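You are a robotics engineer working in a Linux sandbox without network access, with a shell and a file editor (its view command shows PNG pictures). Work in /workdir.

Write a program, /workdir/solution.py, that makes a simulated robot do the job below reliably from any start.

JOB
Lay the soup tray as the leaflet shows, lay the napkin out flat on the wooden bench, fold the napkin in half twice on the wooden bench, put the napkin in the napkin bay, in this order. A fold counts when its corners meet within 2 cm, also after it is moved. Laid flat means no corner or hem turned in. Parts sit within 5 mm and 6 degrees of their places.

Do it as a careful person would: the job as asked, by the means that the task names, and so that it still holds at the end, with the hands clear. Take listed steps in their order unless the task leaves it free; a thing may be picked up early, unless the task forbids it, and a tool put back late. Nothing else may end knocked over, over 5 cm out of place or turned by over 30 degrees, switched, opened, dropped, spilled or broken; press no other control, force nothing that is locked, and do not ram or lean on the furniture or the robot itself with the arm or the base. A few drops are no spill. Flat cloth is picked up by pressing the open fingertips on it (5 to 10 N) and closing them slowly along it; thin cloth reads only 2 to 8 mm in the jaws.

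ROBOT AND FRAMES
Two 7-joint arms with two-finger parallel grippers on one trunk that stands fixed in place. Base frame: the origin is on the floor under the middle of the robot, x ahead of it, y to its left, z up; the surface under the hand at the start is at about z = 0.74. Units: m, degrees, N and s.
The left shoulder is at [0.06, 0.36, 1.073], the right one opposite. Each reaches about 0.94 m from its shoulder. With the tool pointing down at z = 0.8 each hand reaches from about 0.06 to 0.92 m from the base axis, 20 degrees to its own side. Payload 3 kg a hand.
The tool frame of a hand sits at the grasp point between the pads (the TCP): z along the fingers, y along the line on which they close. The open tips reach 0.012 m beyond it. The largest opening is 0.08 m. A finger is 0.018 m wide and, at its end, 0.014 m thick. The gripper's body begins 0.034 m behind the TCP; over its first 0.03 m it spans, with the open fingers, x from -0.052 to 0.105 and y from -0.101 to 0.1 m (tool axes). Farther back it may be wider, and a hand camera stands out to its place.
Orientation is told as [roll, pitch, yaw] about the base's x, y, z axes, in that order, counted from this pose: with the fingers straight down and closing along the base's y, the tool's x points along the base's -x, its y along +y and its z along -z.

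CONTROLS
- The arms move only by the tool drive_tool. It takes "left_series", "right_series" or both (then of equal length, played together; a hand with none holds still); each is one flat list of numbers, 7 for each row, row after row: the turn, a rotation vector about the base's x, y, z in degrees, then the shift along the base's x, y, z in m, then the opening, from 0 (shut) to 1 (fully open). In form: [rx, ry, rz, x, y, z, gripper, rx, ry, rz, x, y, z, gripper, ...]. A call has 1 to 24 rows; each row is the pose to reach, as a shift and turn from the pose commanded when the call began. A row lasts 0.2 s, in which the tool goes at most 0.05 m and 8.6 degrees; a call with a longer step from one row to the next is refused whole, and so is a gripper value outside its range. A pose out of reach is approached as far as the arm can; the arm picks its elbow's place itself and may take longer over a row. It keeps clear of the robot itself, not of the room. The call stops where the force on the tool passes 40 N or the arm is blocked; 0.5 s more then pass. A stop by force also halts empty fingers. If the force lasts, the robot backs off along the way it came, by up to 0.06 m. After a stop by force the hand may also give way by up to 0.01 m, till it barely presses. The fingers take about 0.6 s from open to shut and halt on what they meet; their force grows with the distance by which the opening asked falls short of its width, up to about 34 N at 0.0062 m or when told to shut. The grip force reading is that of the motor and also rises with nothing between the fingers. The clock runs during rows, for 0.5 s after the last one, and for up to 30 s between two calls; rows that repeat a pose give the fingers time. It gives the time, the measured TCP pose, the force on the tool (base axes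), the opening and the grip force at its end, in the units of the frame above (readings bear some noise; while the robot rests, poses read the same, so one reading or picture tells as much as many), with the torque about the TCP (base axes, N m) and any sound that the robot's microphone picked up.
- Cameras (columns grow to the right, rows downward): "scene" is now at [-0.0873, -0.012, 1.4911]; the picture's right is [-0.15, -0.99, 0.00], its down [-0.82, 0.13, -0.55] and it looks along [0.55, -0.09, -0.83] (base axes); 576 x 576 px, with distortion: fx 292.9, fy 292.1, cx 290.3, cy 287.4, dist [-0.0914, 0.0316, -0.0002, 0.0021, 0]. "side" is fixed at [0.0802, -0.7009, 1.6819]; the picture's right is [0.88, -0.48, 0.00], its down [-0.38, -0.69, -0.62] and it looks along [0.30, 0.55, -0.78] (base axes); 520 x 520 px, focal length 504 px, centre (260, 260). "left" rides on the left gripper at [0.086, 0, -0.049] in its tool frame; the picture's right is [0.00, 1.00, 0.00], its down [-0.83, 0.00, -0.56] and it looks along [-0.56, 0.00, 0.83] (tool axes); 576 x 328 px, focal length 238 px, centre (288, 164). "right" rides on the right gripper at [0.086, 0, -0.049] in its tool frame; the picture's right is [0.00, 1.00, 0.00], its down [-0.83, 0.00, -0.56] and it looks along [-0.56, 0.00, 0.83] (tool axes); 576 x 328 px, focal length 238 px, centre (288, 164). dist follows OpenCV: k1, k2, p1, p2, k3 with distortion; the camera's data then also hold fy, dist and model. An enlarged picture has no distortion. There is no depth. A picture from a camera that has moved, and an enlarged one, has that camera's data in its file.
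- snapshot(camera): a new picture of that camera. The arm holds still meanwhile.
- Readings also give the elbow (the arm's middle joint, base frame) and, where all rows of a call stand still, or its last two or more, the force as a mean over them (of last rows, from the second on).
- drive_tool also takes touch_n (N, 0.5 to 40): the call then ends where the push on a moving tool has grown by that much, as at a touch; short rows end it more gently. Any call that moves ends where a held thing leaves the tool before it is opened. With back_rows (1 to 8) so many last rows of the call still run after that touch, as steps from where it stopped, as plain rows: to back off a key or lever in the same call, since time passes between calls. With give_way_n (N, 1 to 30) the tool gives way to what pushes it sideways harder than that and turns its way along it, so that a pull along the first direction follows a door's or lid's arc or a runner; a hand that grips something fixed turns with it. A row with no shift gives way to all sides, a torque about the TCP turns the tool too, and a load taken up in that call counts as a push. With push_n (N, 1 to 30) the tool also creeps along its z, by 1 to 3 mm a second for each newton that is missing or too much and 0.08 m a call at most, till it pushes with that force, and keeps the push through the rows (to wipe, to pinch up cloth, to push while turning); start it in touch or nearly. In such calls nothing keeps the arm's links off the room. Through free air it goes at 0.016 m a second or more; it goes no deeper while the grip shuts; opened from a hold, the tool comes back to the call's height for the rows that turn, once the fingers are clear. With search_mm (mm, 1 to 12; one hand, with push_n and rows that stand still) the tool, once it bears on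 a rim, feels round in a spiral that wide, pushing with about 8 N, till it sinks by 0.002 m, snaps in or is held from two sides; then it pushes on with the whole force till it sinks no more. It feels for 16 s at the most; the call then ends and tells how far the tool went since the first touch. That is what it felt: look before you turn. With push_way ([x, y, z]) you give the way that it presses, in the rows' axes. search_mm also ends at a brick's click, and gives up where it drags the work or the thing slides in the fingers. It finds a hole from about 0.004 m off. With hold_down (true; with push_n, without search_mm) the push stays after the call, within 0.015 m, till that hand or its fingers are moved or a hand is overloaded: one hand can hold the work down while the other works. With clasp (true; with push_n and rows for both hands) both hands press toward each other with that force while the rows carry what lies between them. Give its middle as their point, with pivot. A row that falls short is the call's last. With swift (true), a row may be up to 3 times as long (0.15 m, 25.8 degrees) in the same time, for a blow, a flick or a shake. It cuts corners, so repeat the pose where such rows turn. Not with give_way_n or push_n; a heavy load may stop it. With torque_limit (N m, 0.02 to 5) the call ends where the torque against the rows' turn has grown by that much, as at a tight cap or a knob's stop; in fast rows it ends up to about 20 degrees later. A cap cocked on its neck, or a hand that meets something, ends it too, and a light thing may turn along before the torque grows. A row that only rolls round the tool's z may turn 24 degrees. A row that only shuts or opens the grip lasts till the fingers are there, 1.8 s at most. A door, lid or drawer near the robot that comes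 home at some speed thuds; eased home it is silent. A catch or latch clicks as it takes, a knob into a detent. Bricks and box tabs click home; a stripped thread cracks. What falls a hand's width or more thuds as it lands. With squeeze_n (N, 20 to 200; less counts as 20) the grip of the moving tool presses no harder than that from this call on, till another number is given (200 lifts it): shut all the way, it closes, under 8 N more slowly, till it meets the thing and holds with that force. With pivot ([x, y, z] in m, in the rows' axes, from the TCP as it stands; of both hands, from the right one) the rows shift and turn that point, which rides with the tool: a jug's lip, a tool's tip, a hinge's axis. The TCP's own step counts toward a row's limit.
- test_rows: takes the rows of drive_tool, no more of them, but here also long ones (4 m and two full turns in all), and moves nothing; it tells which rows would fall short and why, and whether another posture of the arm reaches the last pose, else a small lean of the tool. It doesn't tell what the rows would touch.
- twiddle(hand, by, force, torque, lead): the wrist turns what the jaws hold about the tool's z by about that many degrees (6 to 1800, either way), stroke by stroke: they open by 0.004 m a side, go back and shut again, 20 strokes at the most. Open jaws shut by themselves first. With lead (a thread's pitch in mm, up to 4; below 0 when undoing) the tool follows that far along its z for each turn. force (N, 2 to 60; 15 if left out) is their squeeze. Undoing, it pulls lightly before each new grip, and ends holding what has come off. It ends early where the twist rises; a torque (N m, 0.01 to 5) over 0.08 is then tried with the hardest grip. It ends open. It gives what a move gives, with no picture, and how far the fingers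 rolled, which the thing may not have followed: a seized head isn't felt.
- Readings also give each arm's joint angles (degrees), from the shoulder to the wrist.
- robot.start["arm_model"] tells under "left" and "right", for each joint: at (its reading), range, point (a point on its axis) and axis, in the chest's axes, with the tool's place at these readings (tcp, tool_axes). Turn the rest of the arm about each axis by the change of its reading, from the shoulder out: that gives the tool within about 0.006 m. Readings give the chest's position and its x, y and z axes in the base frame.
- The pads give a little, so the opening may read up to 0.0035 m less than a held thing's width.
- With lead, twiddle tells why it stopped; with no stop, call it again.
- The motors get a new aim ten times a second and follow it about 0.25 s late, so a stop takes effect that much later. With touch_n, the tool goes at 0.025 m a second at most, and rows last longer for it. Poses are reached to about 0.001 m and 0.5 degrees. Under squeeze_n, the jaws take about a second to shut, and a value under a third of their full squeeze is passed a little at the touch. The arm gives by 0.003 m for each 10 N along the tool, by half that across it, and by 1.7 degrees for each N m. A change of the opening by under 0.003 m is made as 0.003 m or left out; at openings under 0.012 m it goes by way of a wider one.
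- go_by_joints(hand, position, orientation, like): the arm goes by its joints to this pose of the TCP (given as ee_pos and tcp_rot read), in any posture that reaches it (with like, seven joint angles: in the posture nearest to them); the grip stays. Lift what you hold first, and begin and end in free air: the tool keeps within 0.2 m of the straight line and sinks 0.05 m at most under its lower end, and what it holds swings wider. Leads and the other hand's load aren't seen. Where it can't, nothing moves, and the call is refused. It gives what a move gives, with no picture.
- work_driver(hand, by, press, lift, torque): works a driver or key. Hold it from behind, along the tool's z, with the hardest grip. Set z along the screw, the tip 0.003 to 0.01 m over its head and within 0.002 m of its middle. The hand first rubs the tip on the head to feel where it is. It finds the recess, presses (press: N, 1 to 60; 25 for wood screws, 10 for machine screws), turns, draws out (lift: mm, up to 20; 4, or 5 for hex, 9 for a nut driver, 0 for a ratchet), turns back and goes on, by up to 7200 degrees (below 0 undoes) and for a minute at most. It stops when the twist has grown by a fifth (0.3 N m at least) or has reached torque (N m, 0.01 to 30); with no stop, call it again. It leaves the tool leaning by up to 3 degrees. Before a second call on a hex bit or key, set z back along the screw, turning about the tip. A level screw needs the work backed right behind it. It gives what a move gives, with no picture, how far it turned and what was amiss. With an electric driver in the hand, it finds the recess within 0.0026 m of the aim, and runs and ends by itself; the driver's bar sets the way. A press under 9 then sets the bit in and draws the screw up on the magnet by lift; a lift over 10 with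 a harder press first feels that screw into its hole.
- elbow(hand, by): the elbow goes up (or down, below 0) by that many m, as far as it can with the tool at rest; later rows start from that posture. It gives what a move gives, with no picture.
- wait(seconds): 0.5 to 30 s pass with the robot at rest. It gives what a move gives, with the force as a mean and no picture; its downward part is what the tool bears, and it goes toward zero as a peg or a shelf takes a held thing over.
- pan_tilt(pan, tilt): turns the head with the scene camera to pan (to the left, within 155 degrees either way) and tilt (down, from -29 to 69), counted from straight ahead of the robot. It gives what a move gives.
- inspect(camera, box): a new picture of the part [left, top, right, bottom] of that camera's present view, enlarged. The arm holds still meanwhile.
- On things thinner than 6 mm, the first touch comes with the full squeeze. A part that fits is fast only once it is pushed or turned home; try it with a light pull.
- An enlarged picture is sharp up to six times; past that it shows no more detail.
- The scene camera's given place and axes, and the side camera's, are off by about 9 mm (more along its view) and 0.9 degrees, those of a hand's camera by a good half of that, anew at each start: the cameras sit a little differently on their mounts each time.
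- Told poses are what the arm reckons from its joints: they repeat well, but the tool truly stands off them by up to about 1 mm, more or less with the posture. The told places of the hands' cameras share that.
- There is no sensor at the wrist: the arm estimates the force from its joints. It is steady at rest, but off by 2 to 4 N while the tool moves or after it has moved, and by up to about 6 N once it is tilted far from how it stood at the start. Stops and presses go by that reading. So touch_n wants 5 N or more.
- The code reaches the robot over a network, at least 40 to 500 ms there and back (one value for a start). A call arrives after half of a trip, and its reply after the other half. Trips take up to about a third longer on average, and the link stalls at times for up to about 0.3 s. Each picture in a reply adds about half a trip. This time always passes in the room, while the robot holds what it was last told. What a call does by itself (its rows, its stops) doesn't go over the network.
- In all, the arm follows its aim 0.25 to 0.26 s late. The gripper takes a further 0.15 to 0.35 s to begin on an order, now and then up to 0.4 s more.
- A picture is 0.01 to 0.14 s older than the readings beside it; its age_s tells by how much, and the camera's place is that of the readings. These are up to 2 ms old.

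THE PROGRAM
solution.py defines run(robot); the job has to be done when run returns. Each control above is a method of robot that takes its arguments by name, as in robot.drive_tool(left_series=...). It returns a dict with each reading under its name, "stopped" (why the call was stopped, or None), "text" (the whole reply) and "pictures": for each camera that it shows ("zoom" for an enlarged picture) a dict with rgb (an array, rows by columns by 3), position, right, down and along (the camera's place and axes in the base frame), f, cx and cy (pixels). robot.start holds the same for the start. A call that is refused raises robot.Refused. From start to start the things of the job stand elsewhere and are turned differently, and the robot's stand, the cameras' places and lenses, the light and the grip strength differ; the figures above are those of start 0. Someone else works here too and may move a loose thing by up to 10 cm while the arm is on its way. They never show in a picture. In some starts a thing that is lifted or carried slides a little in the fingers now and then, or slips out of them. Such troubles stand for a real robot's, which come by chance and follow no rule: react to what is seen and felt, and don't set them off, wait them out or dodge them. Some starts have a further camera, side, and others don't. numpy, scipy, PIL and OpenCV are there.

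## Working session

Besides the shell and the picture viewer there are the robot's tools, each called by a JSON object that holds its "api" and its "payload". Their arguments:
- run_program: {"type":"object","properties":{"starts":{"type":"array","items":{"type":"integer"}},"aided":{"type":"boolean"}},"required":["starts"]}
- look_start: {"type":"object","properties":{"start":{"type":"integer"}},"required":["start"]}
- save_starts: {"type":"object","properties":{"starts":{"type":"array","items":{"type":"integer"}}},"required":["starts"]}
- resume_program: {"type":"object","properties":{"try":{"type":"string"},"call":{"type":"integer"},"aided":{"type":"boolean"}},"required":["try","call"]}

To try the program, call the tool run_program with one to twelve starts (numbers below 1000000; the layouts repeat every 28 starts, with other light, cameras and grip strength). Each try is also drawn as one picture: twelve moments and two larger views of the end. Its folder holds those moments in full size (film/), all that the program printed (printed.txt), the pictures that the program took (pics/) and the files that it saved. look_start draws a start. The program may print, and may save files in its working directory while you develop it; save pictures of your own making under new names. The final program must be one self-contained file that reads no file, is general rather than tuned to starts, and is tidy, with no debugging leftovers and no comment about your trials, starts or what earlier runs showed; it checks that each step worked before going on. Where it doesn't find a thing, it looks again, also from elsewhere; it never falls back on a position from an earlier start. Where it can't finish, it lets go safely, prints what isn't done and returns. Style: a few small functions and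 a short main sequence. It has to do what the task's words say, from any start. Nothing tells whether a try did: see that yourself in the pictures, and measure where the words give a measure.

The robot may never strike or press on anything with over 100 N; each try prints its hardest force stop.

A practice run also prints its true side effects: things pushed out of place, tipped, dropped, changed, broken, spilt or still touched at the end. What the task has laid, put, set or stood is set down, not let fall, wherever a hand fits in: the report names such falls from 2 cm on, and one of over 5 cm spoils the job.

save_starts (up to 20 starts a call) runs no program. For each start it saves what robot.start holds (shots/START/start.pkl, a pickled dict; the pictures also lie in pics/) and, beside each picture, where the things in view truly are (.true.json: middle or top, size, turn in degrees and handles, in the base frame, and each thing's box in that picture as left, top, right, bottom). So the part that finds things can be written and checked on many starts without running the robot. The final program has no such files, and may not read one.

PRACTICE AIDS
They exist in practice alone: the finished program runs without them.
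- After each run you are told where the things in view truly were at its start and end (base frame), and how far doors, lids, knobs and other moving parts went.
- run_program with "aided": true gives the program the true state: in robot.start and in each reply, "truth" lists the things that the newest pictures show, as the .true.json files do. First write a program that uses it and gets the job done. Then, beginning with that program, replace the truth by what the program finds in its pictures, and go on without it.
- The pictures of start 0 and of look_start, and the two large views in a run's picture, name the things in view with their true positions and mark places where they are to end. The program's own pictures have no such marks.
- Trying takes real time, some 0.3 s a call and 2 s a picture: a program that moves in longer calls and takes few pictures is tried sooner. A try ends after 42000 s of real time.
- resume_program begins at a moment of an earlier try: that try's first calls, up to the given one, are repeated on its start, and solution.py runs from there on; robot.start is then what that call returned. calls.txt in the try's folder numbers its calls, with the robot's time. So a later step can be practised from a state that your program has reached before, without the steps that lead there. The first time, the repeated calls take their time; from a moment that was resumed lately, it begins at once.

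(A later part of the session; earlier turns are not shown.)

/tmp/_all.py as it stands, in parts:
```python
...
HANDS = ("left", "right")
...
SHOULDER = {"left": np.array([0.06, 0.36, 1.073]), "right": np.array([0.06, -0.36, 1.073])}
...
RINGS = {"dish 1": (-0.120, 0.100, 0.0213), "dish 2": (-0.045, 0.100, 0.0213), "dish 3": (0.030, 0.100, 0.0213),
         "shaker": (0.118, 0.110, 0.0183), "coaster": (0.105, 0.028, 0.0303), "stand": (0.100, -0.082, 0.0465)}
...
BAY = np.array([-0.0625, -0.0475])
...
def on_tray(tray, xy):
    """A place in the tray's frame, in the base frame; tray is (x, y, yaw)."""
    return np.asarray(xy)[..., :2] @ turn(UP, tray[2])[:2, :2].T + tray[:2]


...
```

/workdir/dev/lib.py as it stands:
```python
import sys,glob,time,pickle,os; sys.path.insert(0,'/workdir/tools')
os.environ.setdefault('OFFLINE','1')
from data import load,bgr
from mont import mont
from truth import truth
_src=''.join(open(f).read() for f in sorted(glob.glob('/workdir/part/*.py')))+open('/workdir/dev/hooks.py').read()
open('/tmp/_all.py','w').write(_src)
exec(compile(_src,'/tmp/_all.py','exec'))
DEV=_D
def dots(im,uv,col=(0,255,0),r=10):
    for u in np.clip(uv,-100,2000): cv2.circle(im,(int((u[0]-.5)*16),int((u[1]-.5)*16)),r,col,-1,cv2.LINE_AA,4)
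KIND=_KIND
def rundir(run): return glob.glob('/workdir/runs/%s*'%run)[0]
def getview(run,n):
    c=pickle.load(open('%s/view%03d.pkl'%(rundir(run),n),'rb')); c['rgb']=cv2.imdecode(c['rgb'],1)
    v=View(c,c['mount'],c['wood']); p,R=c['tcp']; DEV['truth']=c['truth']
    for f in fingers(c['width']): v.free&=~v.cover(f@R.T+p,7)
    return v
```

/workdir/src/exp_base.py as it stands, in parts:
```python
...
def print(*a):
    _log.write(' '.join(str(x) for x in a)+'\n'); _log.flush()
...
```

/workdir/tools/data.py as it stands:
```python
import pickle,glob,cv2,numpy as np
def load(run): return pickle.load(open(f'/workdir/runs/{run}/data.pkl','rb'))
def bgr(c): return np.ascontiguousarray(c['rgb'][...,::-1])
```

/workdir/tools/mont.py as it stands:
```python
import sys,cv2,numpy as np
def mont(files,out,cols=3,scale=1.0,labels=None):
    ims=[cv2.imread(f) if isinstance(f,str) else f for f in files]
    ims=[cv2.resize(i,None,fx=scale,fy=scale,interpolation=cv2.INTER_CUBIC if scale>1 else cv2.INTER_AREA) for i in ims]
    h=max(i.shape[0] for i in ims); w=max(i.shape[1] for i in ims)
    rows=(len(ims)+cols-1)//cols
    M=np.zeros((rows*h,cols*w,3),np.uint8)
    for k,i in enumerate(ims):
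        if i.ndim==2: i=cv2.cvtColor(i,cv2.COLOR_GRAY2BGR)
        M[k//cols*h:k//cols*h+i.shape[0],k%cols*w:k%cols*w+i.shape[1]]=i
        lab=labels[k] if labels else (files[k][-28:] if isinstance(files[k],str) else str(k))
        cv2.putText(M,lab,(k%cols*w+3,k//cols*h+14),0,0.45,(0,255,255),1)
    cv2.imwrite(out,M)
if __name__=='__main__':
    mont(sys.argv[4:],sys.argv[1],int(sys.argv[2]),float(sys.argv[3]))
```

```bash
cd /workdir && cat src/exp_base.py src/e_common.py src/e_pin.py src/e_two.py src/e_edge.py src/e_view.py
```

```text
import time, pickle
import cv2
import numpy as np
from scipy.spatial.transform import Rotation as Rot
DOWN = np.diag([-1.0, 1.0, -1.0])
def ori(yaw=0, pitch=0, roll=0):
    return Rot.from_euler('xyz', [roll, pitch, yaw], degrees=True).as_matrix() @ DOWN
_log=open('log.txt','a')
def print(*a):
    _log.write(' '.join(str(x) for x in a)+'\n'); _log.flush()
SH={'left':np.array([0.06,0.36,1.073]),'right':np.array([0.06,-0.36,1.073])}
def wrist_gap(h,p,R):
    q=np.array(p)-0.207*R[:,2]-SH[h]
    a=q@R[:,2]; r=np.linalg.norm(q-a*R[:,2])
    return np.hypot(a,r-0.088)
def lean(h,p,R,axis=None,lo=0.27,hi=0.68):
    d=np.array(p)-SH[h]
    ax=np.array([d[1],-d[0],0])/np.hypot(d[0],d[1]) if axis is None else axis
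    for a in sorted(range(-45,46,3),key=abs):
        Q=Rot.from_rotvec(np.radians(a)*ax).as_matrix()@R
        if lo<=wrist_gap(h,p,Q)<=hi: return Q
    return R
def project(c,P):
    d=np.asarray(P)-c['position']; z=d@c['along']
    return np.stack([c['cx']+c['f']*(d@c['right'])/z,c['cy']+c.get('fy',c['f'])*(d@c['down'])/z],-1)
X0,Y0,NX,NY=0.15,-0.05,900,800
def ortho(c,z=0.742):
    X,Y=np.meshgrid(X0+np.arange(NX)/1000,Y0+np.arange(NY)/1000,indexing='ij')
    uv=project(c,np.stack([X,Y,np.full_like(X,z)],-1)).astype(np.float32)
    return cv2.remap(c['rgb'],uv[...,0]-.5,uv[...,1]-.5,cv2.INTER_CUBIC)
def redmask(im):
    f=cv2.GaussianBlur(im,(0,0),1).astype(np.float32)+4
    m=((np.log(f[...,0]/f[...,1])>0.55)&(np.log(f[...,1]/f[...,2])<0.3)).astype(np.uint8)
    m=cv2.morphologyEx(m,cv2.MORPH_OPEN,np.ones((3,3),np.uint8))
    m=cv2.morphologyEx(m,cv2.MORPH_CLOSE,cv2.getStructuringElement(cv2.MORPH_ELLIPSE,(19,19)))
    n,l,st,_=cv2.connectedComponentsWithStats(m)
    return (l==1+np.argmax(st[1:,4])).astype(np.uint8)
class B:
    def __init__(s, robot):
        s.r = robot; s.now = dict(robot.start); s.open = {h: min(1, s.now[h+'_gripper_width']/0.08) if s.now[h+'_grip_force']<5 else 0 for h in ('left','right')}
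        s.truth = robot.start.get('truth'); s.t0=time.time()
    def take(s, r):
        s.now.update(r)
        if r.get('truth'): s.truth = r['truth']
        return r
    def pos(s, h): return np.array(s.now[h+'_ee_pos'])
    def rot(s, h): return Rot.from_euler('xyz', s.now[h+'_tcp_rot'], degrees=True).as_matrix() @ DOWN
    def thing(s, n): return [t for t in s.truth if t['name']==n][0]
    def go(s, goals, step=0.045, turn=8.0, hold=0, **kw):
        """goals: hand -> list of (pos, rot, opening) waypoints"""
        goals = {h: [w] if isinstance(w, tuple) else w for h, w in goals.items()}
        n_way = len(next(iter(goals.values())))
        poses = {h: [] for h in goals}
        cur = {h: (s.pos(h), s.rot(h), s.open[h]) for h in goals}
        for k in range(n_way):
            tgt = {}
            for h in goals:
                g = list(goals[h][k]) + [None]*3
                tgt[h] = tuple(c if v is None else v for c, v in zip(cur[h], g))
            n = 1
            for h in goals:
                n = max(n, int(np.ceil(np.linalg.norm(np.array(tgt[h][0])-cur[h][0])/step)), int(np.ceil(np.degrees(Rot.from_matrix(tgt[h][1]@cur[h][1].T).magnitude())/turn)), kw.get('rows',1))
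            for h in goals:
                rv = Rot.from_matrix(tgt[h][1]@cur[h][1].T).as_rotvec()
                for i in range(1, n+1):
                    a = i/n
                    poses[h].append((cur[h][0]+a*(np.array(tgt[h][0])-cur[h][0]), Rot.from_rotvec(a*rv).as_matrix()@cur[h][1], cur[h][2]+a*(tgt[h][2]-cur[h][2])))
                cur[h] = (np.array(tgt[h][0],float), tgt[h][1], tgt[h][2])
        kw.pop('rows',None)
        for h in goals: poses[h] += [poses[h][-1]]*hold
        N = len(next(iter(poses.values())))
        ref = {h: (s.pos(h), s.rot(h)) for h in goals}
        for i in range(0, N, 24):
            args = {}
            for h in goals:
                rows = []
                for p, R, o in poses[h][i:i+24]:
                    rows += list(Rot.from_matrix(R@ref[h][1].T).as_rotvec(degrees=True)) + list(p-ref[h][0]) + [float(np.clip(o,0,1))]
                args[h+'_series'] = [float(v) for v in rows]
                ref[h] = poses[h][i:i+24][-1][:2]; s.open[h] = poses[h][i:i+24][-1][2]
            t=time.time()
            r = s.take(s.r.drive_tool(**args, **kw))
            print('go %.1f (real %.1f)'%(r['time_s'], time.time()-t), r['stopped'], *[(h, r[h+'_ee_pos'], r[h+'_tcp_rot'], r[h+'_contact_force'], r[h+'_gripper_width'], r[h+'_grip_force']) for h in goals], list(r.get('pictures',{})))
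            if r['stopped']: break
            if any(np.linalg.norm(s.pos(h)-ref[h][0])>0.02 for h in goals) and 'push_n' not in kw: print('SHORT', r['text'].split('head pan')[1]); break
        return r
    def mv(s, h, p=None, R=None, o=None, **kw): return s.go({h: [(p, R, o)]}, **kw)
    def snap(s, c, box=None):
        r = s.take(s.r.snapshot(camera=c) if box is None else s.r.inspect(camera=c, box=[int(b) for b in box]))
        return r['pictures'][c if box is None else 'zoom']
    def nap(s):
        try: t=s.thing('napkin'); print('   napkin', t['own_corners'], t['lies_open'], t['top_z'])
        except IndexError: print('   napkin unseen'); return None
        return t
Z=0.74
def P(h,p,yaw,o=None,pitch=0): return (p,lean(h,p,ori(yaw,pitch),lo=0.25,hi=0.70),o)
def pinch(b,pts,o=0.5,f=6,shift=0.0,z=0.019):
    g={}
    for h,(xy,yaw,n) in pts.items():
        p=[xy[0],xy[1],Z+z]; R=ori(yaw)
        g[h]=[([xy[0],xy[1],Z+0.07],R,o),(p,R,o)]
    b.go(g,hold=1)
    b.go({h:[(None,),(b.pos(h)+np.r_[shift*pts[h][2],0],None,0.1)] for h in pts},rows=4,push_n=f)
    b.go({h:[(b.pos(h)+[0,0,0.001],None,0)] for h in pts},hold=2)
    return {h:b.now[h+'_gripper_width']>0.0006 for h in pts}
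N=[0]
def save(im,tag):
    N[0]+=1; cv2.imwrite('v%02d_%s.png'%(N[0],tag),im[...,::-1])
def peek(b,p,size=0.4,cam='scene',tag=''):
    c=b.r.start['pictures'].get(cam) or b.snap(cam)
    uv=project(c,np.array(p,float)); r=max(48,size/2*c['f']/((np.array(p)-c['position'])@c['along']))
    W=c['rgb'].shape[0]; uv=np.clip(uv,r,W-r)
    save(b.snap(cam,[uv[0]-r,uv[1]-r,uv[0]+r,uv[1]+r])['rgb'],cam+tag)
def look(b,xy,z=1.05,tag=''):
    b.go({'left':[([xy[0]+0.05,xy[1],z],ori(0,20),1)]})
    c=b.snap('left'); t=b.nap(); im=ortho(c)
    if t:
        for k in t['own_corners']: cv2.circle(im,(int((k[1]-Y0)*1000),int((k[0]-X0)*1000)),4,(0,255,0),1)
    save(im[::-1,::-1][300:876,200:776],'o'+tag)
    return t
def way(*ws): return {h:[k[h] for k in ws] for h in ws[0]}
def unit(v): return v/np.linalg.norm(v)
def ang(v): return np.degrees(np.arctan2(v[1],v[0]))
def V(xy,z): return np.array([xy[0],xy[1],z])
def zoom(b,tag,h='left'): save(b.snap(h)['rgb'],tag)
def pin(b,p,yaw,o,f,tag,o2=0.1,shift=0,n=np.zeros(2),roll=0,pitch=0,z0=0.05,z1=0.02):
    print('== pinch',tag)
    R=ori(yaw)@Rot.from_euler('xy',[roll,pitch],degrees=True).as_matrix()
    b.go({'left':[(V(p,Z+z0),R,o),(V(p,Z+z1),)]},hold=1)
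    b.go({'left':[(None,),(b.pos('left')+np.r_[shift*n,0],None,o2)]},rows=4,push_n=f)
    if o2<=0.1: b.go({'left':[(b.pos('left')+[0,0,0.001],None,0)]},hold=2)
    zoom(b,tag); b.nap()
    return b.now['left_gripper_width']
def finish(b,lay=True):
    p=b.pos('left')[:2]; u=np.array([0,1.])
    b.go({'left':[(V(p,0.93),),(V(p+0.08*u,0.93),)]},hold=1)
    peek(b,V(p+0.05*u,0.85),0.35); b.nap()
    if not lay: return
    b.go({'left':[(V(p+0.05*u,0.90),),(V(p-0.10*u,0.772),),(V(p-0.12*u,0.762),)]},hold=1)
    b.go({'left':[(None,None,0.4),(b.pos('left')+[0,0,0.07],)]},rows=3)
    look(b,(0.5,0.35))
def hand_frame(out,lean=0,roll=0):
    """camera towards `out` (deg), body leaning outwards by lean"""
    return ori(out+180)@Rot.from_euler('yx',[-lean,roll],degrees=True).as_matrix()
def D(a): return np.array([np.cos(np.radians(a)),np.sin(np.radians(a))])
def pair(c,a,half,z,lean=15,o=None):
    return {'right':(V(c-half*D(a),z),hand_frame(a+180,lean),o),'left':(V(c+half*D(a),z),hand_frame(a,lean),o)}
def close(b,hs,f=6):
    b.go({h:[(None,),(None,None,0.1)] for h in hs},rows=3,push_n=f)
    b.go({h:[(b.pos(h)+[0,0,0.001],None,0)] for h in hs},hold=2)
def lay(b,c,a,half,way_deg,lean=15,L=0.14,over=0.02):
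    d=D(way_deg)
    b.go(way(pair(c-d*(L+over),a,half,Z+0.02+L+0.015,lean),pair(c-d*(L+over-0.015),a,half,Z+0.02+L-0.005,lean),pair(c-d*over,a,half,Z+0.028,lean),pair(c,a,half,Z+0.022,lean)),hold=1)
    b.nap()
    b.go(way(pair(c,a,half,Z+0.022,lean,0.35),pair(c,a,half+0.02,Z+0.09,lean)),rows=3)
def spread(t):
    K=np.array(t['own_corners']); print('   pairs mm',[(i,j,int(1000*np.linalg.norm(K[i]-K[j]))) for i in range(4) for j in range(i)])
def corners(b):
    b.snap('scene'); t=b.nap(); return np.array(t['own_corners'])
def scoop(b,e,n,tag,grab=0.028,gap=0.006,f=7,h='left',yaw=None,roll=0.0,static=True):
    """e: point on the edge, n: unit normal into the cloth"""
    w=grab+gap; p=e+n*(grab-w/2)
    if yaw is None: yaw=(ang(n)+90+90)%180-90
    R=Rot.from_rotvec(np.radians(roll)*np.array([n[1],-n[0],0])).as_matrix()@ori(yaw)
    b.go({h:[(V(p,Z+0.06),R,w/0.08),(V(p,Z+0.022),)]},hold=1)
    b.go({h:[(None,),(b.pos(h)+np.r_[(w/2-0.004)*n*static,0],None,0.1)]},rows=5,push_n=f)
    b.go({h:[(b.pos(h)+[0,0,0.001],None,0)]},hold=2)
    zoom(b,tag,h); b.nap()
    return b.pos(h)[:2]
def scoop2(b,e,a,half,n,grab=0.030,gap=0.006,f=7,static=1,roll=0):
    w=grab+gap; p=e+n*(grab-w/2)
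    def pr(hf,z,o=None):
        g=pair(p,a,hf,z,15,o); Q=Rot.from_rotvec(np.radians(roll)*np.array([n[1],-n[0],0])).as_matrix()
        return {h:(v[0],Q@v[1],v[2]) for h,v in g.items()}
    b.go(pr(half+0.04,0.88,w/0.08))
    b.go(way(pr(half+0.003,Z+0.06),pr(half+0.003,Z+0.024)),hold=1)
    hs=('left','right')
    b.go({h:[(None,),(b.pos(h)+np.r_[(w/2-0.004)*n*static,0],None,0.1)] for h in hs},rows=5,push_n=f)
    b.go({h:[(b.pos(h)+[0,0,0.001],None,0)] for h in hs},hold=2)
    b.nap()
    return (b.pos('left')+b.pos('right'))[:2]/2
def away(b):
    b.go({'right':[(b.pos('right')+[0,-0.04,0.08],),([0.35,-0.1,1.0],ori(60))],'left':[(b.pos('left')+[0,0.04,0.08],),(b.pos('left')+[0,0.05,0.15],)]})
def joints(b): print('   J',b.now['left_joint angles'],b.now['left_elbow'],b.now['right_joint angles'],b.now['right_elbow'])
def byj(b,h,p,R,like):
    e=Rot.from_matrix(R@DOWN).as_euler('xyz',degrees=True)
    r=b.take(b.r.go_by_joints(hand=h,position=[float(x) for x in p],orientation=[float(x) for x in e],like=[float(x) for x in like]))
    print('byj %.1f'%r['time_s'],r['stopped'],r[h+'_ee_pos']); joints(b)
def tipped(g,n,deg):
    """finger tips turned towards n"""
    Q=Rot.from_rotvec(np.radians(deg)*np.array([n[1],-n[0],0])).as_matrix()
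    return {h:(v[0],Q@v[1],v[2]) for h,v in g.items()}
def scoop1(b,h,e,n,R,grab=0.028,gap=0.006,f=7,roll=0):
    w=grab+gap; p=e+n*(grab-w/2)
    R=Rot.from_rotvec(np.radians(roll)*np.array([n[1],-n[0],0])).as_matrix()@R
    b.go({h:[(V(p,Z+0.06),R,w/0.08),(V(p,Z+0.023),)]},hold=1)
    b.go({h:[(None,),(b.pos(h)+np.r_[(w/2-0.004)*n,0],None,0.1)]},rows=5,push_n=f)
    b.go({h:[(b.pos(h)+[0,0,0.001],None,0)]},hold=2)
    b.nap()
    return b.pos(h)[:2]
def scoop3(b,h,e,n,R,grab=0.05,gap=0.012,f=7,H=0.0034,rmax=6):
    w=grab+gap; f1=e+n*grab; ax=np.array([n[1],-n[0],0])
    def st(w):
        ph=min(np.arcsin(H/(w+0.014)),np.radians(rmax))
        return f1-n*(w/2+0.012*np.sin(ph)), Rot.from_rotvec(ph*ax).as_matrix()@R, (w/2+0.014)*np.sin(ph)
    p,Q,z0=st(w)
    b.go({h:[(V(p,Z+0.06),Q,w/0.08),(V(p,Z+0.026),)]},hold=1); print('   torque',np.array(b.now[h+'_ft_torque'])@ax)
    b.go({h:[(None,)]},rows=7,push_n=f)
    print('   torque',np.array(b.now[h+'_ft_torque'])@ax)
    P=b.pos(h); ws=[]
    for x in np.linspace(w,0.012,9)[1:]:
        q,Q,z=st(x); ws.append((P+np.r_[q-p,z-z0],Q,x/0.08))
    b.go({h:ws},push_n=f,rows=2)
    b.go({h:[(b.pos(h)+[0,0,0.001],None,0)]},hold=2)
    b.nap()
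    return b.pos(h)[:2]

def carry(b,off,hold):
    K=corners(b)[:,:2]
    u=D(12); a=102; v=D(a); n=-u
    k=K.mean(0); e=k+0.152*u-off*v; g=0.056
    byj(b,'left',V(e,0.9),hand_frame(a),[-10,10,-15,140,0,40,-80])
    p=scoop3(b,'left',e,n,hand_frame(a),g,f=15,H=0.002,rmax=4); zoom(b,'l')
    b.go({'left':[(V(p+0.05*n,0.82),hand_frame(a)),(V(p+0.08*n,0.90),)]},hold=hold,step=0.03); b.nap(); zoom(b,'hang'); peek(b,V(p+0.08*n,0.85),0.3)
    q=p+0.05*v
    b.go({'left':[(V(q+0.13*n,0.89),),(V(q+0.02*n,Z+0.03),),(V(q,Z+0.022),)]},hold=1,step=0.03); b.nap()
    b.go({'left':[(V(q+0.012*u,Z+0.026),None,0.5),(V(q+0.02*u,Z+0.09),)]},rows=3)
    spread(look(b,(0.48,0.27)))
CAM=np.array([0.086,0,-0.049]); AL=np.array([-0.56,0,0.83])/np.hypot(.56,.83)
def view(t,dist,yaw,slant):
    R=Rot.from_euler('z',yaw,degrees=True).as_matrix()@ori(0,34-slant)
    return np.array(t)-dist*(R@AL)-R@CAM,R
```

```bash
cd /workdir && ls runs | tr '\n' ' '; ls runs/029_start6 runs/007_start6; cat shots/6/pics/*scene*.true.json | python -c "
import json,sys
for t in json.load(sys.stdin):
    if 'napkin' in t['name'] or 'bench' in t['name'] or 'tray' in t['name']: print(t)
" | cut -c1-1500
```

```text
003_start0 004_start0 005_start0 005_start1 005_start2 005_start3 006_start0 006_start1 006_start3 006_start4 006_start6 006_start7 007_start6 008_start6 009_start6 010_start6 011_start6 012_start6 013_start6 014_start6 015_start6 016_start6 017_start6 018_start6 019_start6 020_start6 021_start6 022_start6 023_start6 024_start6 025_start6 026_start0 027_start6 028_start6 029_start6 030_start6 031_start6 032_start6 033_start6 034_start6 035_start6 036_start0 036_start1 036_start12 036_start13 036_start26 036_start5 037_start0 038_start0 039_start0 039_start3 040_start0 040_start3 041_start1 041_start13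 041_start5 041_start7 042_start12 042_start13 042_start15 042_start26 runs/007_start6:
calls.txt
film
film.png
log.txt
o1.png
o2.png
pics
printed.txt
solution.py

runs/029_start6:
calls.txt
film
film.png
log.txt
pics
printed.txt
solution.py
v01_r.png
v02_l.png
v03_r.png
v04_l.png
v05_hang.png
v06_o.pngTraceback (most recent call last):
  File "<string>", line 4, in <module>
    if 'napkin' in t['name'] or 'bench' in t['name'] or 'tray' in t['name']: print(t)
                   ~^^^^^^^^
TypeError: string indices must be integers, not 'str'
```

```bash
cd /workdir && for r in 006_start6 007_start6 009_start6 016_start6 023_start6 029_start6 035_start6; do echo "=== $r"; awk '/^def run/{p=1} p' runs/$r/solution.py; done; python - <<'E'
import json,glob
f=sorted(glob.glob('/workdir/shots/6/pics/*scene*.true.json'))[0]
d=json.load(open(f)); print(d.keys())
for t in d['things']:
    if 'napkin' in t['name'] or 'bench' in t['name'] or 'tray' in t['name']: print(t)
E
```

```text
=== 006_start6
def run(robot):
    b=B(robot)
    t=b.nap(); be=b.thing('wooden bench')['top']; xf=be[0]-0.39
    c=np.array(t['centre']); y0=be[1]+0.68-0.22
    b.go({'left':[([c[0]-0.06,c[1],0.95],ori(0))],'right':[([0.4,-0.2,1.1],ori(0))]})
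    pinch(b,{'left':(c[:2]+[-0.03,0.04],0)},0.5,Z+0.025)
    b.go({'left':[([0.72,y0,1.12],),P('left',[xf+0.06,y0,1.12],0),P('left',[xf+0.06,y0,1.02],0),([xf+0.44,y0,0.775],ori(0))]})
    b.go({'left':[(None,None,0.7),([xf+0.44,y0,0.9],)]},rows=3)
    for it in range(3):
        t,m,cs=look(b,(xf+0.22,y0))
        pr=inset(m,cs[np.argmin(cs@[1,0.7])]); pl=inset(m,cs[np.argmin(cs@[1,-0.7])])
        print('pts',pr,pl)
        b.go({'right':[([0.36,0.0,1.0],ori(60)),([pr[0],pr[1],0.95],ori(60))],'left':[([0.45,y0+0.15,1.1],ori(0)),(None,)]})
        ok=pinch(b,{'right':(pr,60)})
        if np.linalg.norm(pr-pl)<0.2:
            q=[pr[0],min(pr[1],pl[1]-0.2),0.78]
            b.go({'right':[(q,)]})
            b.go({'left':[P('left',[0.47,y0+0.08,1.0],0,1,20)]})
            cam=b.snap('left'); m=redmask(ortho(cam)); cs=np.argwhere(m)/1000+[X0,Y0]
            pl=inset(m,cs[np.argmin(cs@[0.6,-1])]); print('pl',pl)
        ok.update(pinch(b,{'left':(pl,0)})); print(ok)
        w=np.clip(np.linalg.norm(b.pos('left')-b.pos('right')),0.2,0.3)/2
        def both(x,z,o=None): return {'left':P('left',[x,y0+w,z],0,o),'right':P('right',[x,y0-w,z],60,o)}
        def way(*ws): return {h:[k[h] for k in ws] for h in ('left','right')}
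        b.go(way(both(xf+0.1,0.9),both(xf+0.1,1.1)))
        b.snap('scene'); b.nap()
        b.go(way(both(xf+0.03,1.05),both(xf+0.12,0.9),both(xf+0.36,0.775)))
        b.snap('left'); b.snap('right')
        b.go(way(both(xf+0.36,0.775,0.5),both(xf+0.37,0.88)),rows=3)
        b.go({'right':[([0.4,0.0,1.05],ori(60))]})
    look(b,(xf+0.22,y0))
=== 007_start6
def run(robot):
    b=B(robot); b.snap('left'); t=b.nap(); xf=0.24; y0=0.38
    K=np.array(t['own_corners'])[:,:2]; A,Bc=K[1],K[2]
    u=unit(Bc-A); n=np.array([u[1],-u[0]]); yaw=ang(n)
    pr=A+0.03*u+0.008*n; pl=Bc-0.03*u+0.008*n
    b.go({'right':[([pr[0],pr[1],0.95],ori(yaw))],'left':[P('left',[pl[0],pl[1],0.95],yaw)]})
    print(pinch(b,{'right':(pr,yaw),'left':(pl,yaw)}))
    b.snap('left'); b.snap('right')
    w=0.118
    def both(x,z,o=None): return {'left':P('left',[x,y0+w,z],0,o),'right':P('right',[x,y0-w,z],0,o)}
    b.go(way(both(0.5,0.95),both(0.6,1.08)),hold=2)
    b.snap('scene',[40,60,260,280]); b.nap()
    b.go(way(both(0.63,1.05),both(0.55,0.92),both(0.32,0.765)))
    b.go(way(both(0.32,0.765,0.5),both(0.32,0.85)),rows=3)
    b.go({'right':[([0.4,0.0,1.05],ori(0))]})
    t=look(b,(0.46,y0))
    for du,dn,dy,o,z in [(0.03,0.008,0,.5,.752),(0.025,0.0,0,.4,.752),(0.02,0.008,0,.3,.752),(0.012,0.012,45,.4,.752),(0.018,0.018,45,.4,.753),(0.008,0.008,-45,.5,.752),(0.02,0.005,90,.5,.752),(0.03,0.008,0,.5,.7535)]:
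        K=np.array(b.nap()['own_corners'])[:,:2]; A,Bc=K[1],K[2]
        u=unit(Bc-A); n=np.array([u[1],-u[0]]); yaw=ang(n)
        p=Bc-du*u+dn*n
        print('TEST',du,dn,dy,o,z,pinch(b,{'left':(p,yaw-dy)},o,z))
        b.snap('left')
        b.go({'left':[([*p,0.80],)]}); b.nap()
        b.go({'left':[([*p,0.76],),(None,None,0.5),([*p,0.82],)]},rows=3)
    look(b,(0.46,y0))
=== 009_start6
def run(robot):
    b=B(robot); b.snap('left'); t=b.nap()
    K=np.array(t['own_corners'])[:,:2]
    R=(K[0]+K[1])/2; L=(K[2]+K[3])/2
    u=unit(L-R); n=np.array([u[1],-u[0]]); yaw=ang(n)
    pr=R+0.025*u; pl=L-0.025*u
    b.go({'right':[(V(pr,0.95),ori(yaw+90))],'left':[P('left',V(pl,0.95),yaw-90)]})
    print(pinch(b,{'right':(pr,yaw+90,n),'left':(pl,yaw-90,n)}))
    c=(L+R)/2
    peek(b,V(c,Z),0.45); b.nap()
    def both(dx,z): return {'right':(V(pr+dx*n,z),),'left':(V(pl+dx*n,z),)}
    b.go(way(both(0,0.93),both(-0.06,0.93)),hold=1)
    peek(b,V(c,0.85),0.45,'side'); save(b.snap('left')['rgb'],'l'); b.nap()
    b.go(way(both(-0.03,0.90),both(0.12,0.77),both(0.14,0.76)),hold=1)
    peek(b,V(c,0.75),0.45); b.nap()
    b.go({h:[(None,None,0.4),(b.pos(h)+[0.0,0,0.07],)] for h in ('left','right')},rows=3)
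    b.go({'right':[([0.4,0.0,1.05],ori(60))]})
    t=look(b,(0.5,0.38))
    K=np.array(t['own_corners'])[:,:2]
    p=K.mean(0)+0.072*n
    print(pinch(b,{'left':(p,yaw,u)}))
    save(b.snap('left')['rgb'],'l'); b.nap()
    b.go({'left':[(V(p,0.93),),(V(p+0.08*u,0.93),)]},hold=1)
    peek(b,V(p,0.85),0.35); peek(b,V(p,0.85),0.45,'side'); b.nap()
    b.go({'left':[(V(p+0.05*u,0.90),),(V(p-0.10*u,0.772),),(V(p-0.12*u,0.762),)]},hold=1)
    peek(b,V(p,0.75),0.35); b.nap()
    b.go({'left':[(None,None,0.4),(b.pos('left')+[0,0,0.07],)]},rows=3)
    t=look(b,(0.5,0.35))
    peek(b,V(p-0.05*u,0.75),0.3)
=== 016_start6
def run(robot):
    b=B(robot); b.snap('left'); t=b.nap()
    K=np.array(t['own_corners'])[:,:2]
    R=(K[0]+K[1])/2; L=(K[2]+K[3])/2; c=(L+R)/2; a=ang(L-R); half=0.12
    b.go(pair(c,a,half+0.02,0.93,o=0.45))
    b.go(way(pair(c,a,half,Z+0.06),pair(c,a,half,Z+0.021)),hold=1)
    close(b,('left','right')); b.nap()
    s=np.array([0.47,0.25]); m=s+0.16*D(110)
    b.go(way(pair(c,a,half,0.93),pair((c+m)/2,55,half,0.93),pair(m,20,half,0.93)))
    peek(b,V(m,0.85),0.5); b.nap()
    lay(b,s,20,half,-70)
    b.go({'right':[([0.35,0.0,1.0],ori(60))],'left':[(b.pos('left')+[0,0.05,0.1],)]})
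    t=look(b,(0.47,0.33)); spread(t)
    K=np.array(t['own_corners'])[:,:2]
    e=K.mean(0); u=unit(K[2]+K[3]-K[0]-K[1]); a=ang(u)+90
    c=e-0.072*D(a); half=0.064
    b.go(pair(c,a,half+0.05,0.90,o=0.55))
    b.go(way(pair(c,a,half,Z+0.06),pair(c,a,half,Z+0.04)),hold=1)
    peek(b,V(c,0.85),0.5)
    b.go({'right':[pair(c,a,half,Z+0.022)['right']]},hold=1)
    close(b,('right',)); b.nap(); zoom(b,'l')
    b.go({'left':[pair(c,a,half,Z+0.022)['left']]},hold=1)
    close(b,('left',)); b.nap(); zoom(b,'l')
    b.go(pair(c,a,half,0.93),hold=1); b.nap(); zoom(b,'l')
    lay(b,c-0.03*D(a-90),a,half,a+90)
    b.go({'right':[([0.35,0.0,1.0],ori(60))],'left':[(b.pos('left')+[0,0.05,0.1],)]})
    t=look(b,(0.47,0.33)); spread(t)
=== 023_start6
def run(robot):
    b=B(robot); half=0.12; a=12
    s=np.array([0.46,0.17]); m=s+0.16*D(a+90)
    b.go(pair(m,a,half,0.93))
    lay(b,s,a,half,a-90)
    away(b)
    t=look(b,(0.47,0.28)); spread(t)
=== 029_start6
def run(robot):
    b=B(robot); K=corners(b)[:,:2]
    u=unit(K[2]+K[3]-K[0]-K[1]); a=ang(u)+90; v=D(a); n=-u; half=0.0655
    c=K.mean(0)-0.078*v
    byj(b,'left',V(c+0.12*v,0.9),hand_frame(a,15),[-10,10,-15,140,0,40,-80])
    byj(b,'right',V(c-0.12*v,0.9),hand_frame(a+180,15),[31,51,10,84,-2,39,-58])
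    b.go(way(pair(c,a,half+0.003,Z+0.06,15,0.95),pair(c,a,half+0.003,Z+0.024)),hold=1)
    zoom(b,'r','right'); zoom(b,'l')
    b.go({h:[(None,),(None,None,0.1)] for h in ('left','right')},rows=6,push_n=6)
    b.go({h:[(b.pos(h)+[0,0,0.001],None,0)] for h in ('left','right')},hold=2)
    b.nap(); zoom(b,'r','right'); zoom(b,'l')
    b.go(pair(c,a,half,0.92),hold=2); b.nap(); zoom(b,'hang')
    lay(b,c+0.11*u,a,half,a-90,L=0.12)
    away(b)
    spread(look(b,(0.48,0.27)))
=== 035_start6
def run(robot):
    carry(B(robot),0.045,3)
dict_keys(['time_s', 'things'])
{'name': 'soup tray', 'centre': [0.454, -0.077, 0.751], 'size': [0.33, 0.3, 0.022], 'yaw': -97.0, 'tilt': 0, 'foot_top_z': [0.74, 0.762], 'box': [235, 223, 352, 306]}
{'name': 'napkin', 'centre': [0.834, 0.411, 0.758], 'corners': [[0.75, 0.355, 0.741], [0.909, 0.354, 0.741], [0.928, 0.466, 0.767], [0.785, 0.508, 0.754]], 'top_z': 0.807, 'own_corners': [[0.805, 0.379, 0.741], [0.777, 0.456, 0.78], [0.783, 0.482, 0.741], [0.909, 0.354, 0.741]], 'lies_open': 0.26, 'box': [126, 176, 178, 212]}
{'name': 'wooden bench', 'top': [0.63, -0.1, 0.74], 'size': [1.36, 0.78], 'yaw': -90.0}
{'name': 'napkin bay', 'top': [0.414, -0.01, 0.746], 'size': [0.19, 0.19], 'yaw': -97.0}
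{'name': 'tray leaflet', 'centre': [0.785, -0.052, 0.873], 'size': [0.42, 0.193, 0.265], 'yaw': -101.0, 'tilt': 0, 'foot_top_z': [0.74, 1.005], 'box': [206, 115, 342, 214]}
```

View /workdir/runs/006_start6/film.png

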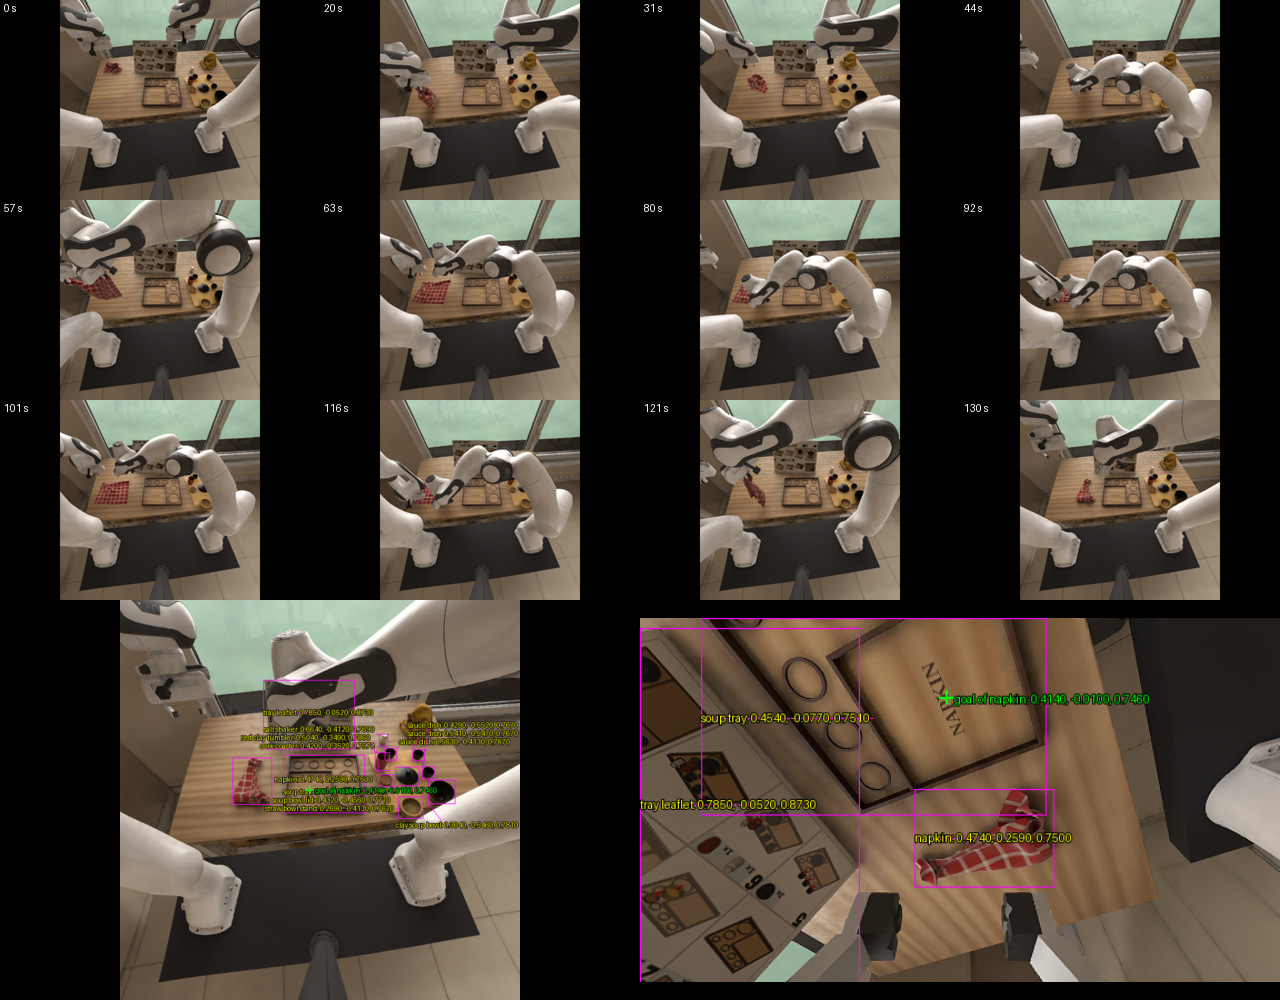

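```bash
cd /workdir && cat tools/truth.py; cat > dev/room.py <<'E'
exec(open('/workdir/dev/lib.py').read())
import json
ims=[];labs=[]
for s in range(28):
    T={}
    for f in sorted(glob.glob('/workdir/shots/%d/pics/*.true.json'%s)):
        for t in json.load(open(f))['things']: T[t['name']]=t
    be=T['wooden bench']; tr=T['soup tray']; lf=T['tray leaflet']; nap=T['napkin']
    tray=np.r_[tr['centre'][:2],tr['yaw']]
    im=np.full((450,520,3),255,np.uint8)
    def px(p): p=np.asarray(p); return np.int32(np.stack([(0.75-p[...,1])*450,(1.1-p[...,0])*450],-1))
    sq=np.array([[-1,-1],[1,-1],[1,1],[-1,1]])
    B=on_tray(np.r_[be['top'][:2],be['yaw']],sq*np.array(be['size'])/2)
    cv2.fillPoly(im,[px(B)],(170,210,235))
    Tq=on_tray(tray,sq*[.165,.15]); cv2.polylines(im,[px(Tq)],True,(0,0,0),2)
    cv2.polylines(im,[px(on_tray(tray,sq*.095+BAY))],True,(0,150,0),2)
    for k,(x,y,r) in RINGS.items(): cv2.circle(im,tuple(px(on_tray(tray,[x,y]))),int(r*450),(0,0,0),-1 if k in('stand','coaster') else 1)
    cv2.fillPoly(im,[px(on_tray(np.r_[lf['centre'][:2],lf['yaw']],sq*np.array(lf['size'][:2])/2))],(120,120,120))
    cv2.fillPoly(im,[px(np.array(nap['corners'])[:,:2])],(0,0,200))
    for h in HANDS: cv2.circle(im,tuple(px(SHOULDER[h][:2])),30,(200,0,0),2)
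    cv2.line(im,tuple(px([0,0])),tuple(px([1.1,0])),(200,200,200),1)
    ims.append(im); labs.append('%d gap %.3f'%(s,B[:,1].max()-Tq[:,1].max()))
    print(s,'bench x %.2f..%.2f left %.3f yaw %.0f'%(B[:,0].min(),B[:,0].max(),B[:,1].max(),be['yaw']),'tray',tray,'ymax %.3f'%Tq[:,1].max(),'gap %.3f'%(B[:,1].max()-Tq[:,1].max()),'open',nap['lies_open'])
mont(ims,'/workdir/view/a.png',7,0.5,labs)
E
python dev/room.py
```

```text
import json
def truth(s):
    seen=[]
    for c in ['scene','left','right','side']:
        try: d=json.load(open(f'/workdir/shots/{s}/pics/000_{c}.true.json'))
        except: continue
        for t in d['things']:
            p=t.get('centre',t.get('top'))
            if not any(u['name']==t['name'] and u.get('centre',u.get('top'))==p for u in seen): seen.append(t)
    return seen
0 bench x 0.24..1.02 left 0.580 yaw -90 tray [  0.437  -0.112 179.   ] ymax 0.041 gap 0.539 open 0.35
1 bench x 0.24..1.02 left 0.480 yaw -90 tray [   0.436   -0.153 -178.   ] ymax 0.003 gap 0.477 open 0.28
2 bench x 0.29..1.07 left 0.580 yaw -90 tray [  0.454  -0.131 -90.   ] ymax 0.034 gap 0.546 open 0.29
3 bench x 0.29..1.07 left 0.530 yaw -90 tray [  0.492  -0.069 -87.   ] ymax 0.104 gap 0.426 open 0.38
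4 bench x 0.24..1.02 left 0.580 yaw -90 tray [  0.407  -0.07  -90.   ] ymax 0.095 gap 0.485 open 0.28
5 bench x 0.24..1.02 left 0.580 yaw -90 tray [  0.422  -0.096 -95.   ] ymax 0.081 gap 0.499 open 0.34
6 bench x 0.24..1.02 left 0.580 yaw -90 tray [  0.454  -0.077 -97.   ] ymax 0.105 gap 0.475 open 0.26
7 bench x 0.24..1.02 left 0.480 yaw -90 tray [  0.43   -0.229 174.   ] ymax -0.063 gap 0.543 open 0.29
8 bench x 0.29..1.07 left 0.530 yaw -90 tray [   0.478   -0.122 -167.   ] ymax 0.061 gap 0.469 open 0.32
9 bench x 0.24..1.02 left 0.530 yaw -90 tray [  0.44   -0.137 -97.   ] ymax 0.045 gap 0.485 open 0.29
10 bench x 0.24..1.02 left 0.580 yaw -90 tray [  0.431  -0.054 -79.   ] ymax 0.137 gap 0.443 open 0.38
11 bench x 0.24..1.02 left 0.680 yaw -90 tray [  0.439   0.071 -75.   ] ymax 0.269 gap 0.411 open 0.37
12 bench x 0.24..1.02 left 0.580 yaw -90 tray [ 0.433 -0.073  5.   ] ymax 0.091 gap 0.489 open 0.27
13 bench x 0.24..1.02 left 0.580 yaw -90 tray [ 0.462 -0.02  87.   ] ymax 0.153 gap 0.427 open 0.33
14 bench x 0.29..1.07 left 0.530 yaw -90 tray [  0.488  -0.162 -99.   ] ymax 0.024 gap 0.506 open 0.29
15 bench x 0.24..1.02 left 0.580 yaw -90 tray [  0.434  -0.018 180.   ] ymax 0.132 gap 0.448 open 0.27
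16 bench x 0.29..1.07 left 0.630 yaw -90 tray [  0.485  -0.08  -89.   ] ymax 0.088 gap 0.542 open 0.26
17 bench x 0.24..1.02 left 0.580 yaw -90 tray [  0.415  -0.021 -96.   ] ymax 0.159 gap 0.421 open 0.34
18 bench x 0.24..1.02 left 0.580 yaw -90 tray [   0.432   -0.034 -179.   ] ymax 0.119 gap 0.461 open 0.4
19 bench x 0.29..1.07 left 0.480 yaw -90 tray [  0.486  -0.167 -96.   ] ymax 0.013 gap 0.467 open 0.4
20 bench x 0.24..1.02 left 0.580 yaw -90 tray [  0.401  -0.097 -90.   ] ymax 0.068 gap 0.512 open 0.31
21 bench x 0.24..1.02 left 0.580 yaw -90 tray [  0.446  -0.054 100.   ] ymax 0.135 gap 0.445 open 0.29
22 bench x 0.29..1.07 left 0.580 yaw -90 tray [  0.479  -0.099 107.   ] ymax 0.103 gap 0.477 open 0.33
23 bench x 0.29..1.07 left 0.530 yaw -90 tray [  0.482  -0.157 105.   ] ymax 0.041 gap 0.489 open 0.36
24 bench x 0.24..1.02 left 0.480 yaw -90 tray [  0.44   -0.137 -82.   ] ymax 0.047 gap 0.433 open 0.39
25 bench x 0.29..1.07 left 0.530 yaw -90 tray [ 0.504 -0.088 95.   ] ymax 0.089 gap 0.441 open 0.35
26 bench x 0.24..1.02 left 0.580 yaw -90 tray [  0.422  -0.038 -83.   ] ymax 0.144 gap 0.436 open 0.32
27 bench x 0.24..1.02 left 0.530 yaw -90 tray [  0.412  -0.153 -89.   ] ymax 0.015 gap 0.515 open 0.32
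```

View /workdir/view/a.png

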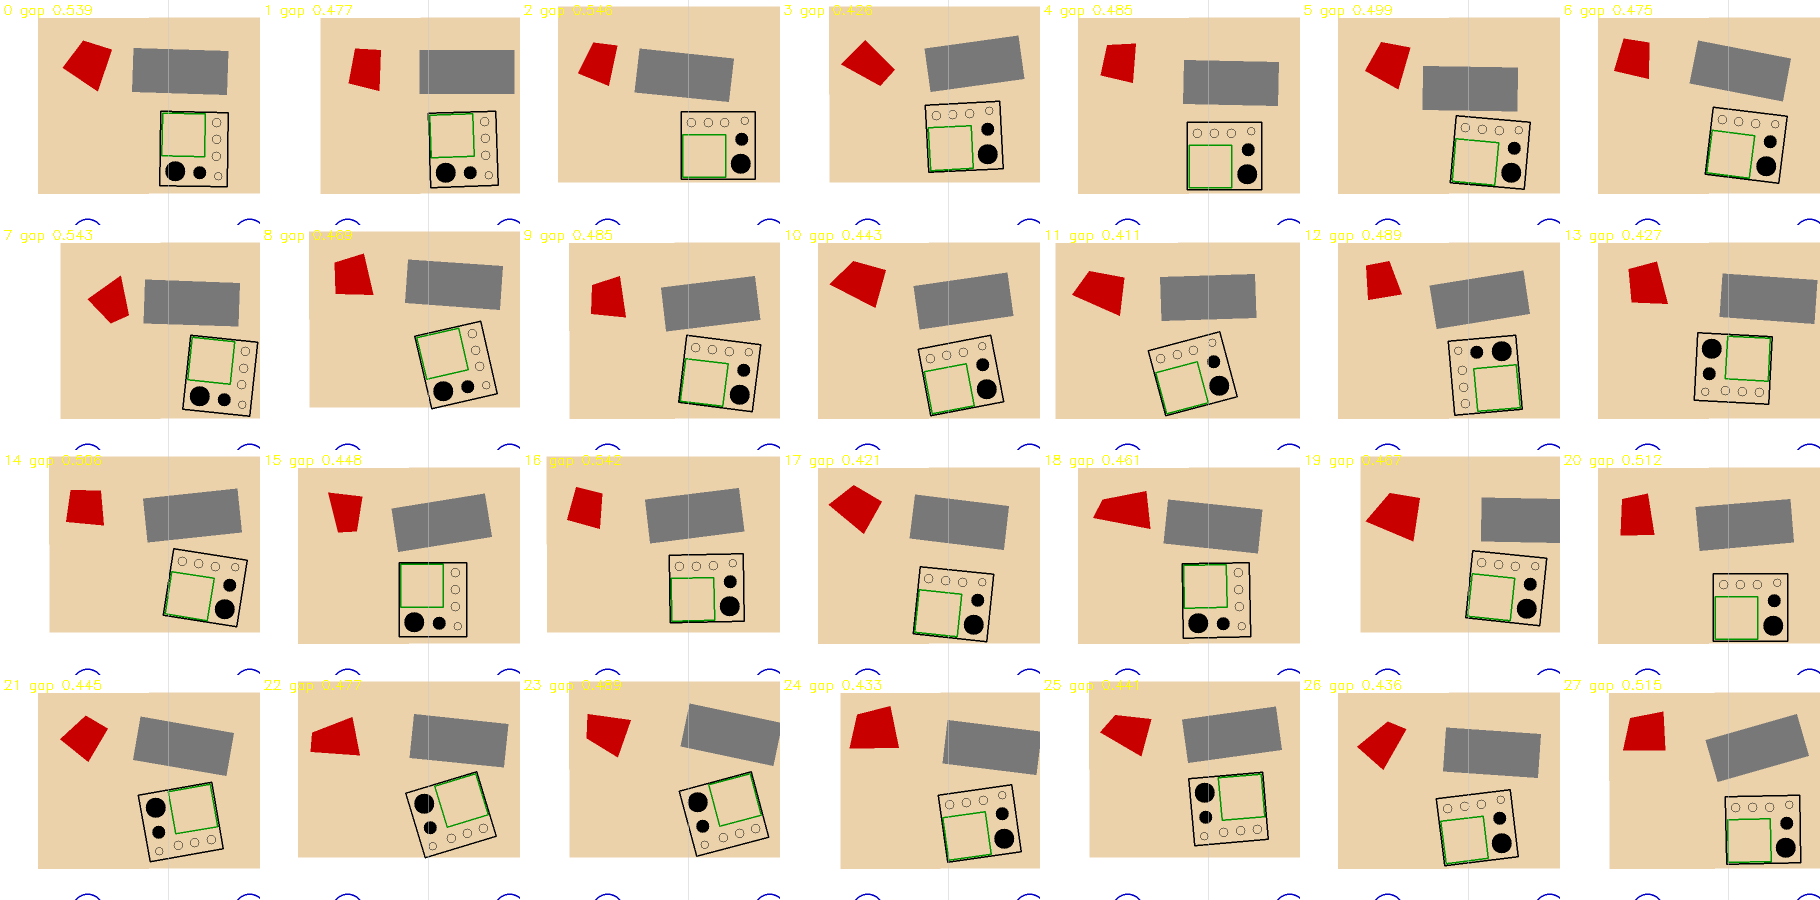

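```bash
cd /workdir && ls runs/006_start0 runs/005_start1 && cat > /tmp/a.py <<'E'
exec(open('/workdir/dev/lib.py').read())
ims=[];labs=[]
for r in sorted(glob.glob('/workdir/runs/006_*')):
    fs=sorted(glob.glob(r+'/o*.png'))
    for k in range(4):
        if k<len(fs):
            im=cv2.imread(fs[k]); ims.append(im)
        else: ims.append(np.zeros_like(ims[0]))
        labs.append(r[-6:]+' %d'%k)
print(ims[0].shape)
mont(ims,'/workdir/view/a.png',8,0.42,labs)
E
python /tmp/a.py
```

```text
runs/005_start1:
calls.txt
film
film.png
pics
printed.txt
solution.py

runs/006_start0:
calls.txt
film
film.png
log.txt
o1.pkl
o1.png
o2.pkl
o2.png
o3.pkl
o3.png
o4.pkl
o4.png
pics
printed.txt
solution.py
(900, 800, 3)
```

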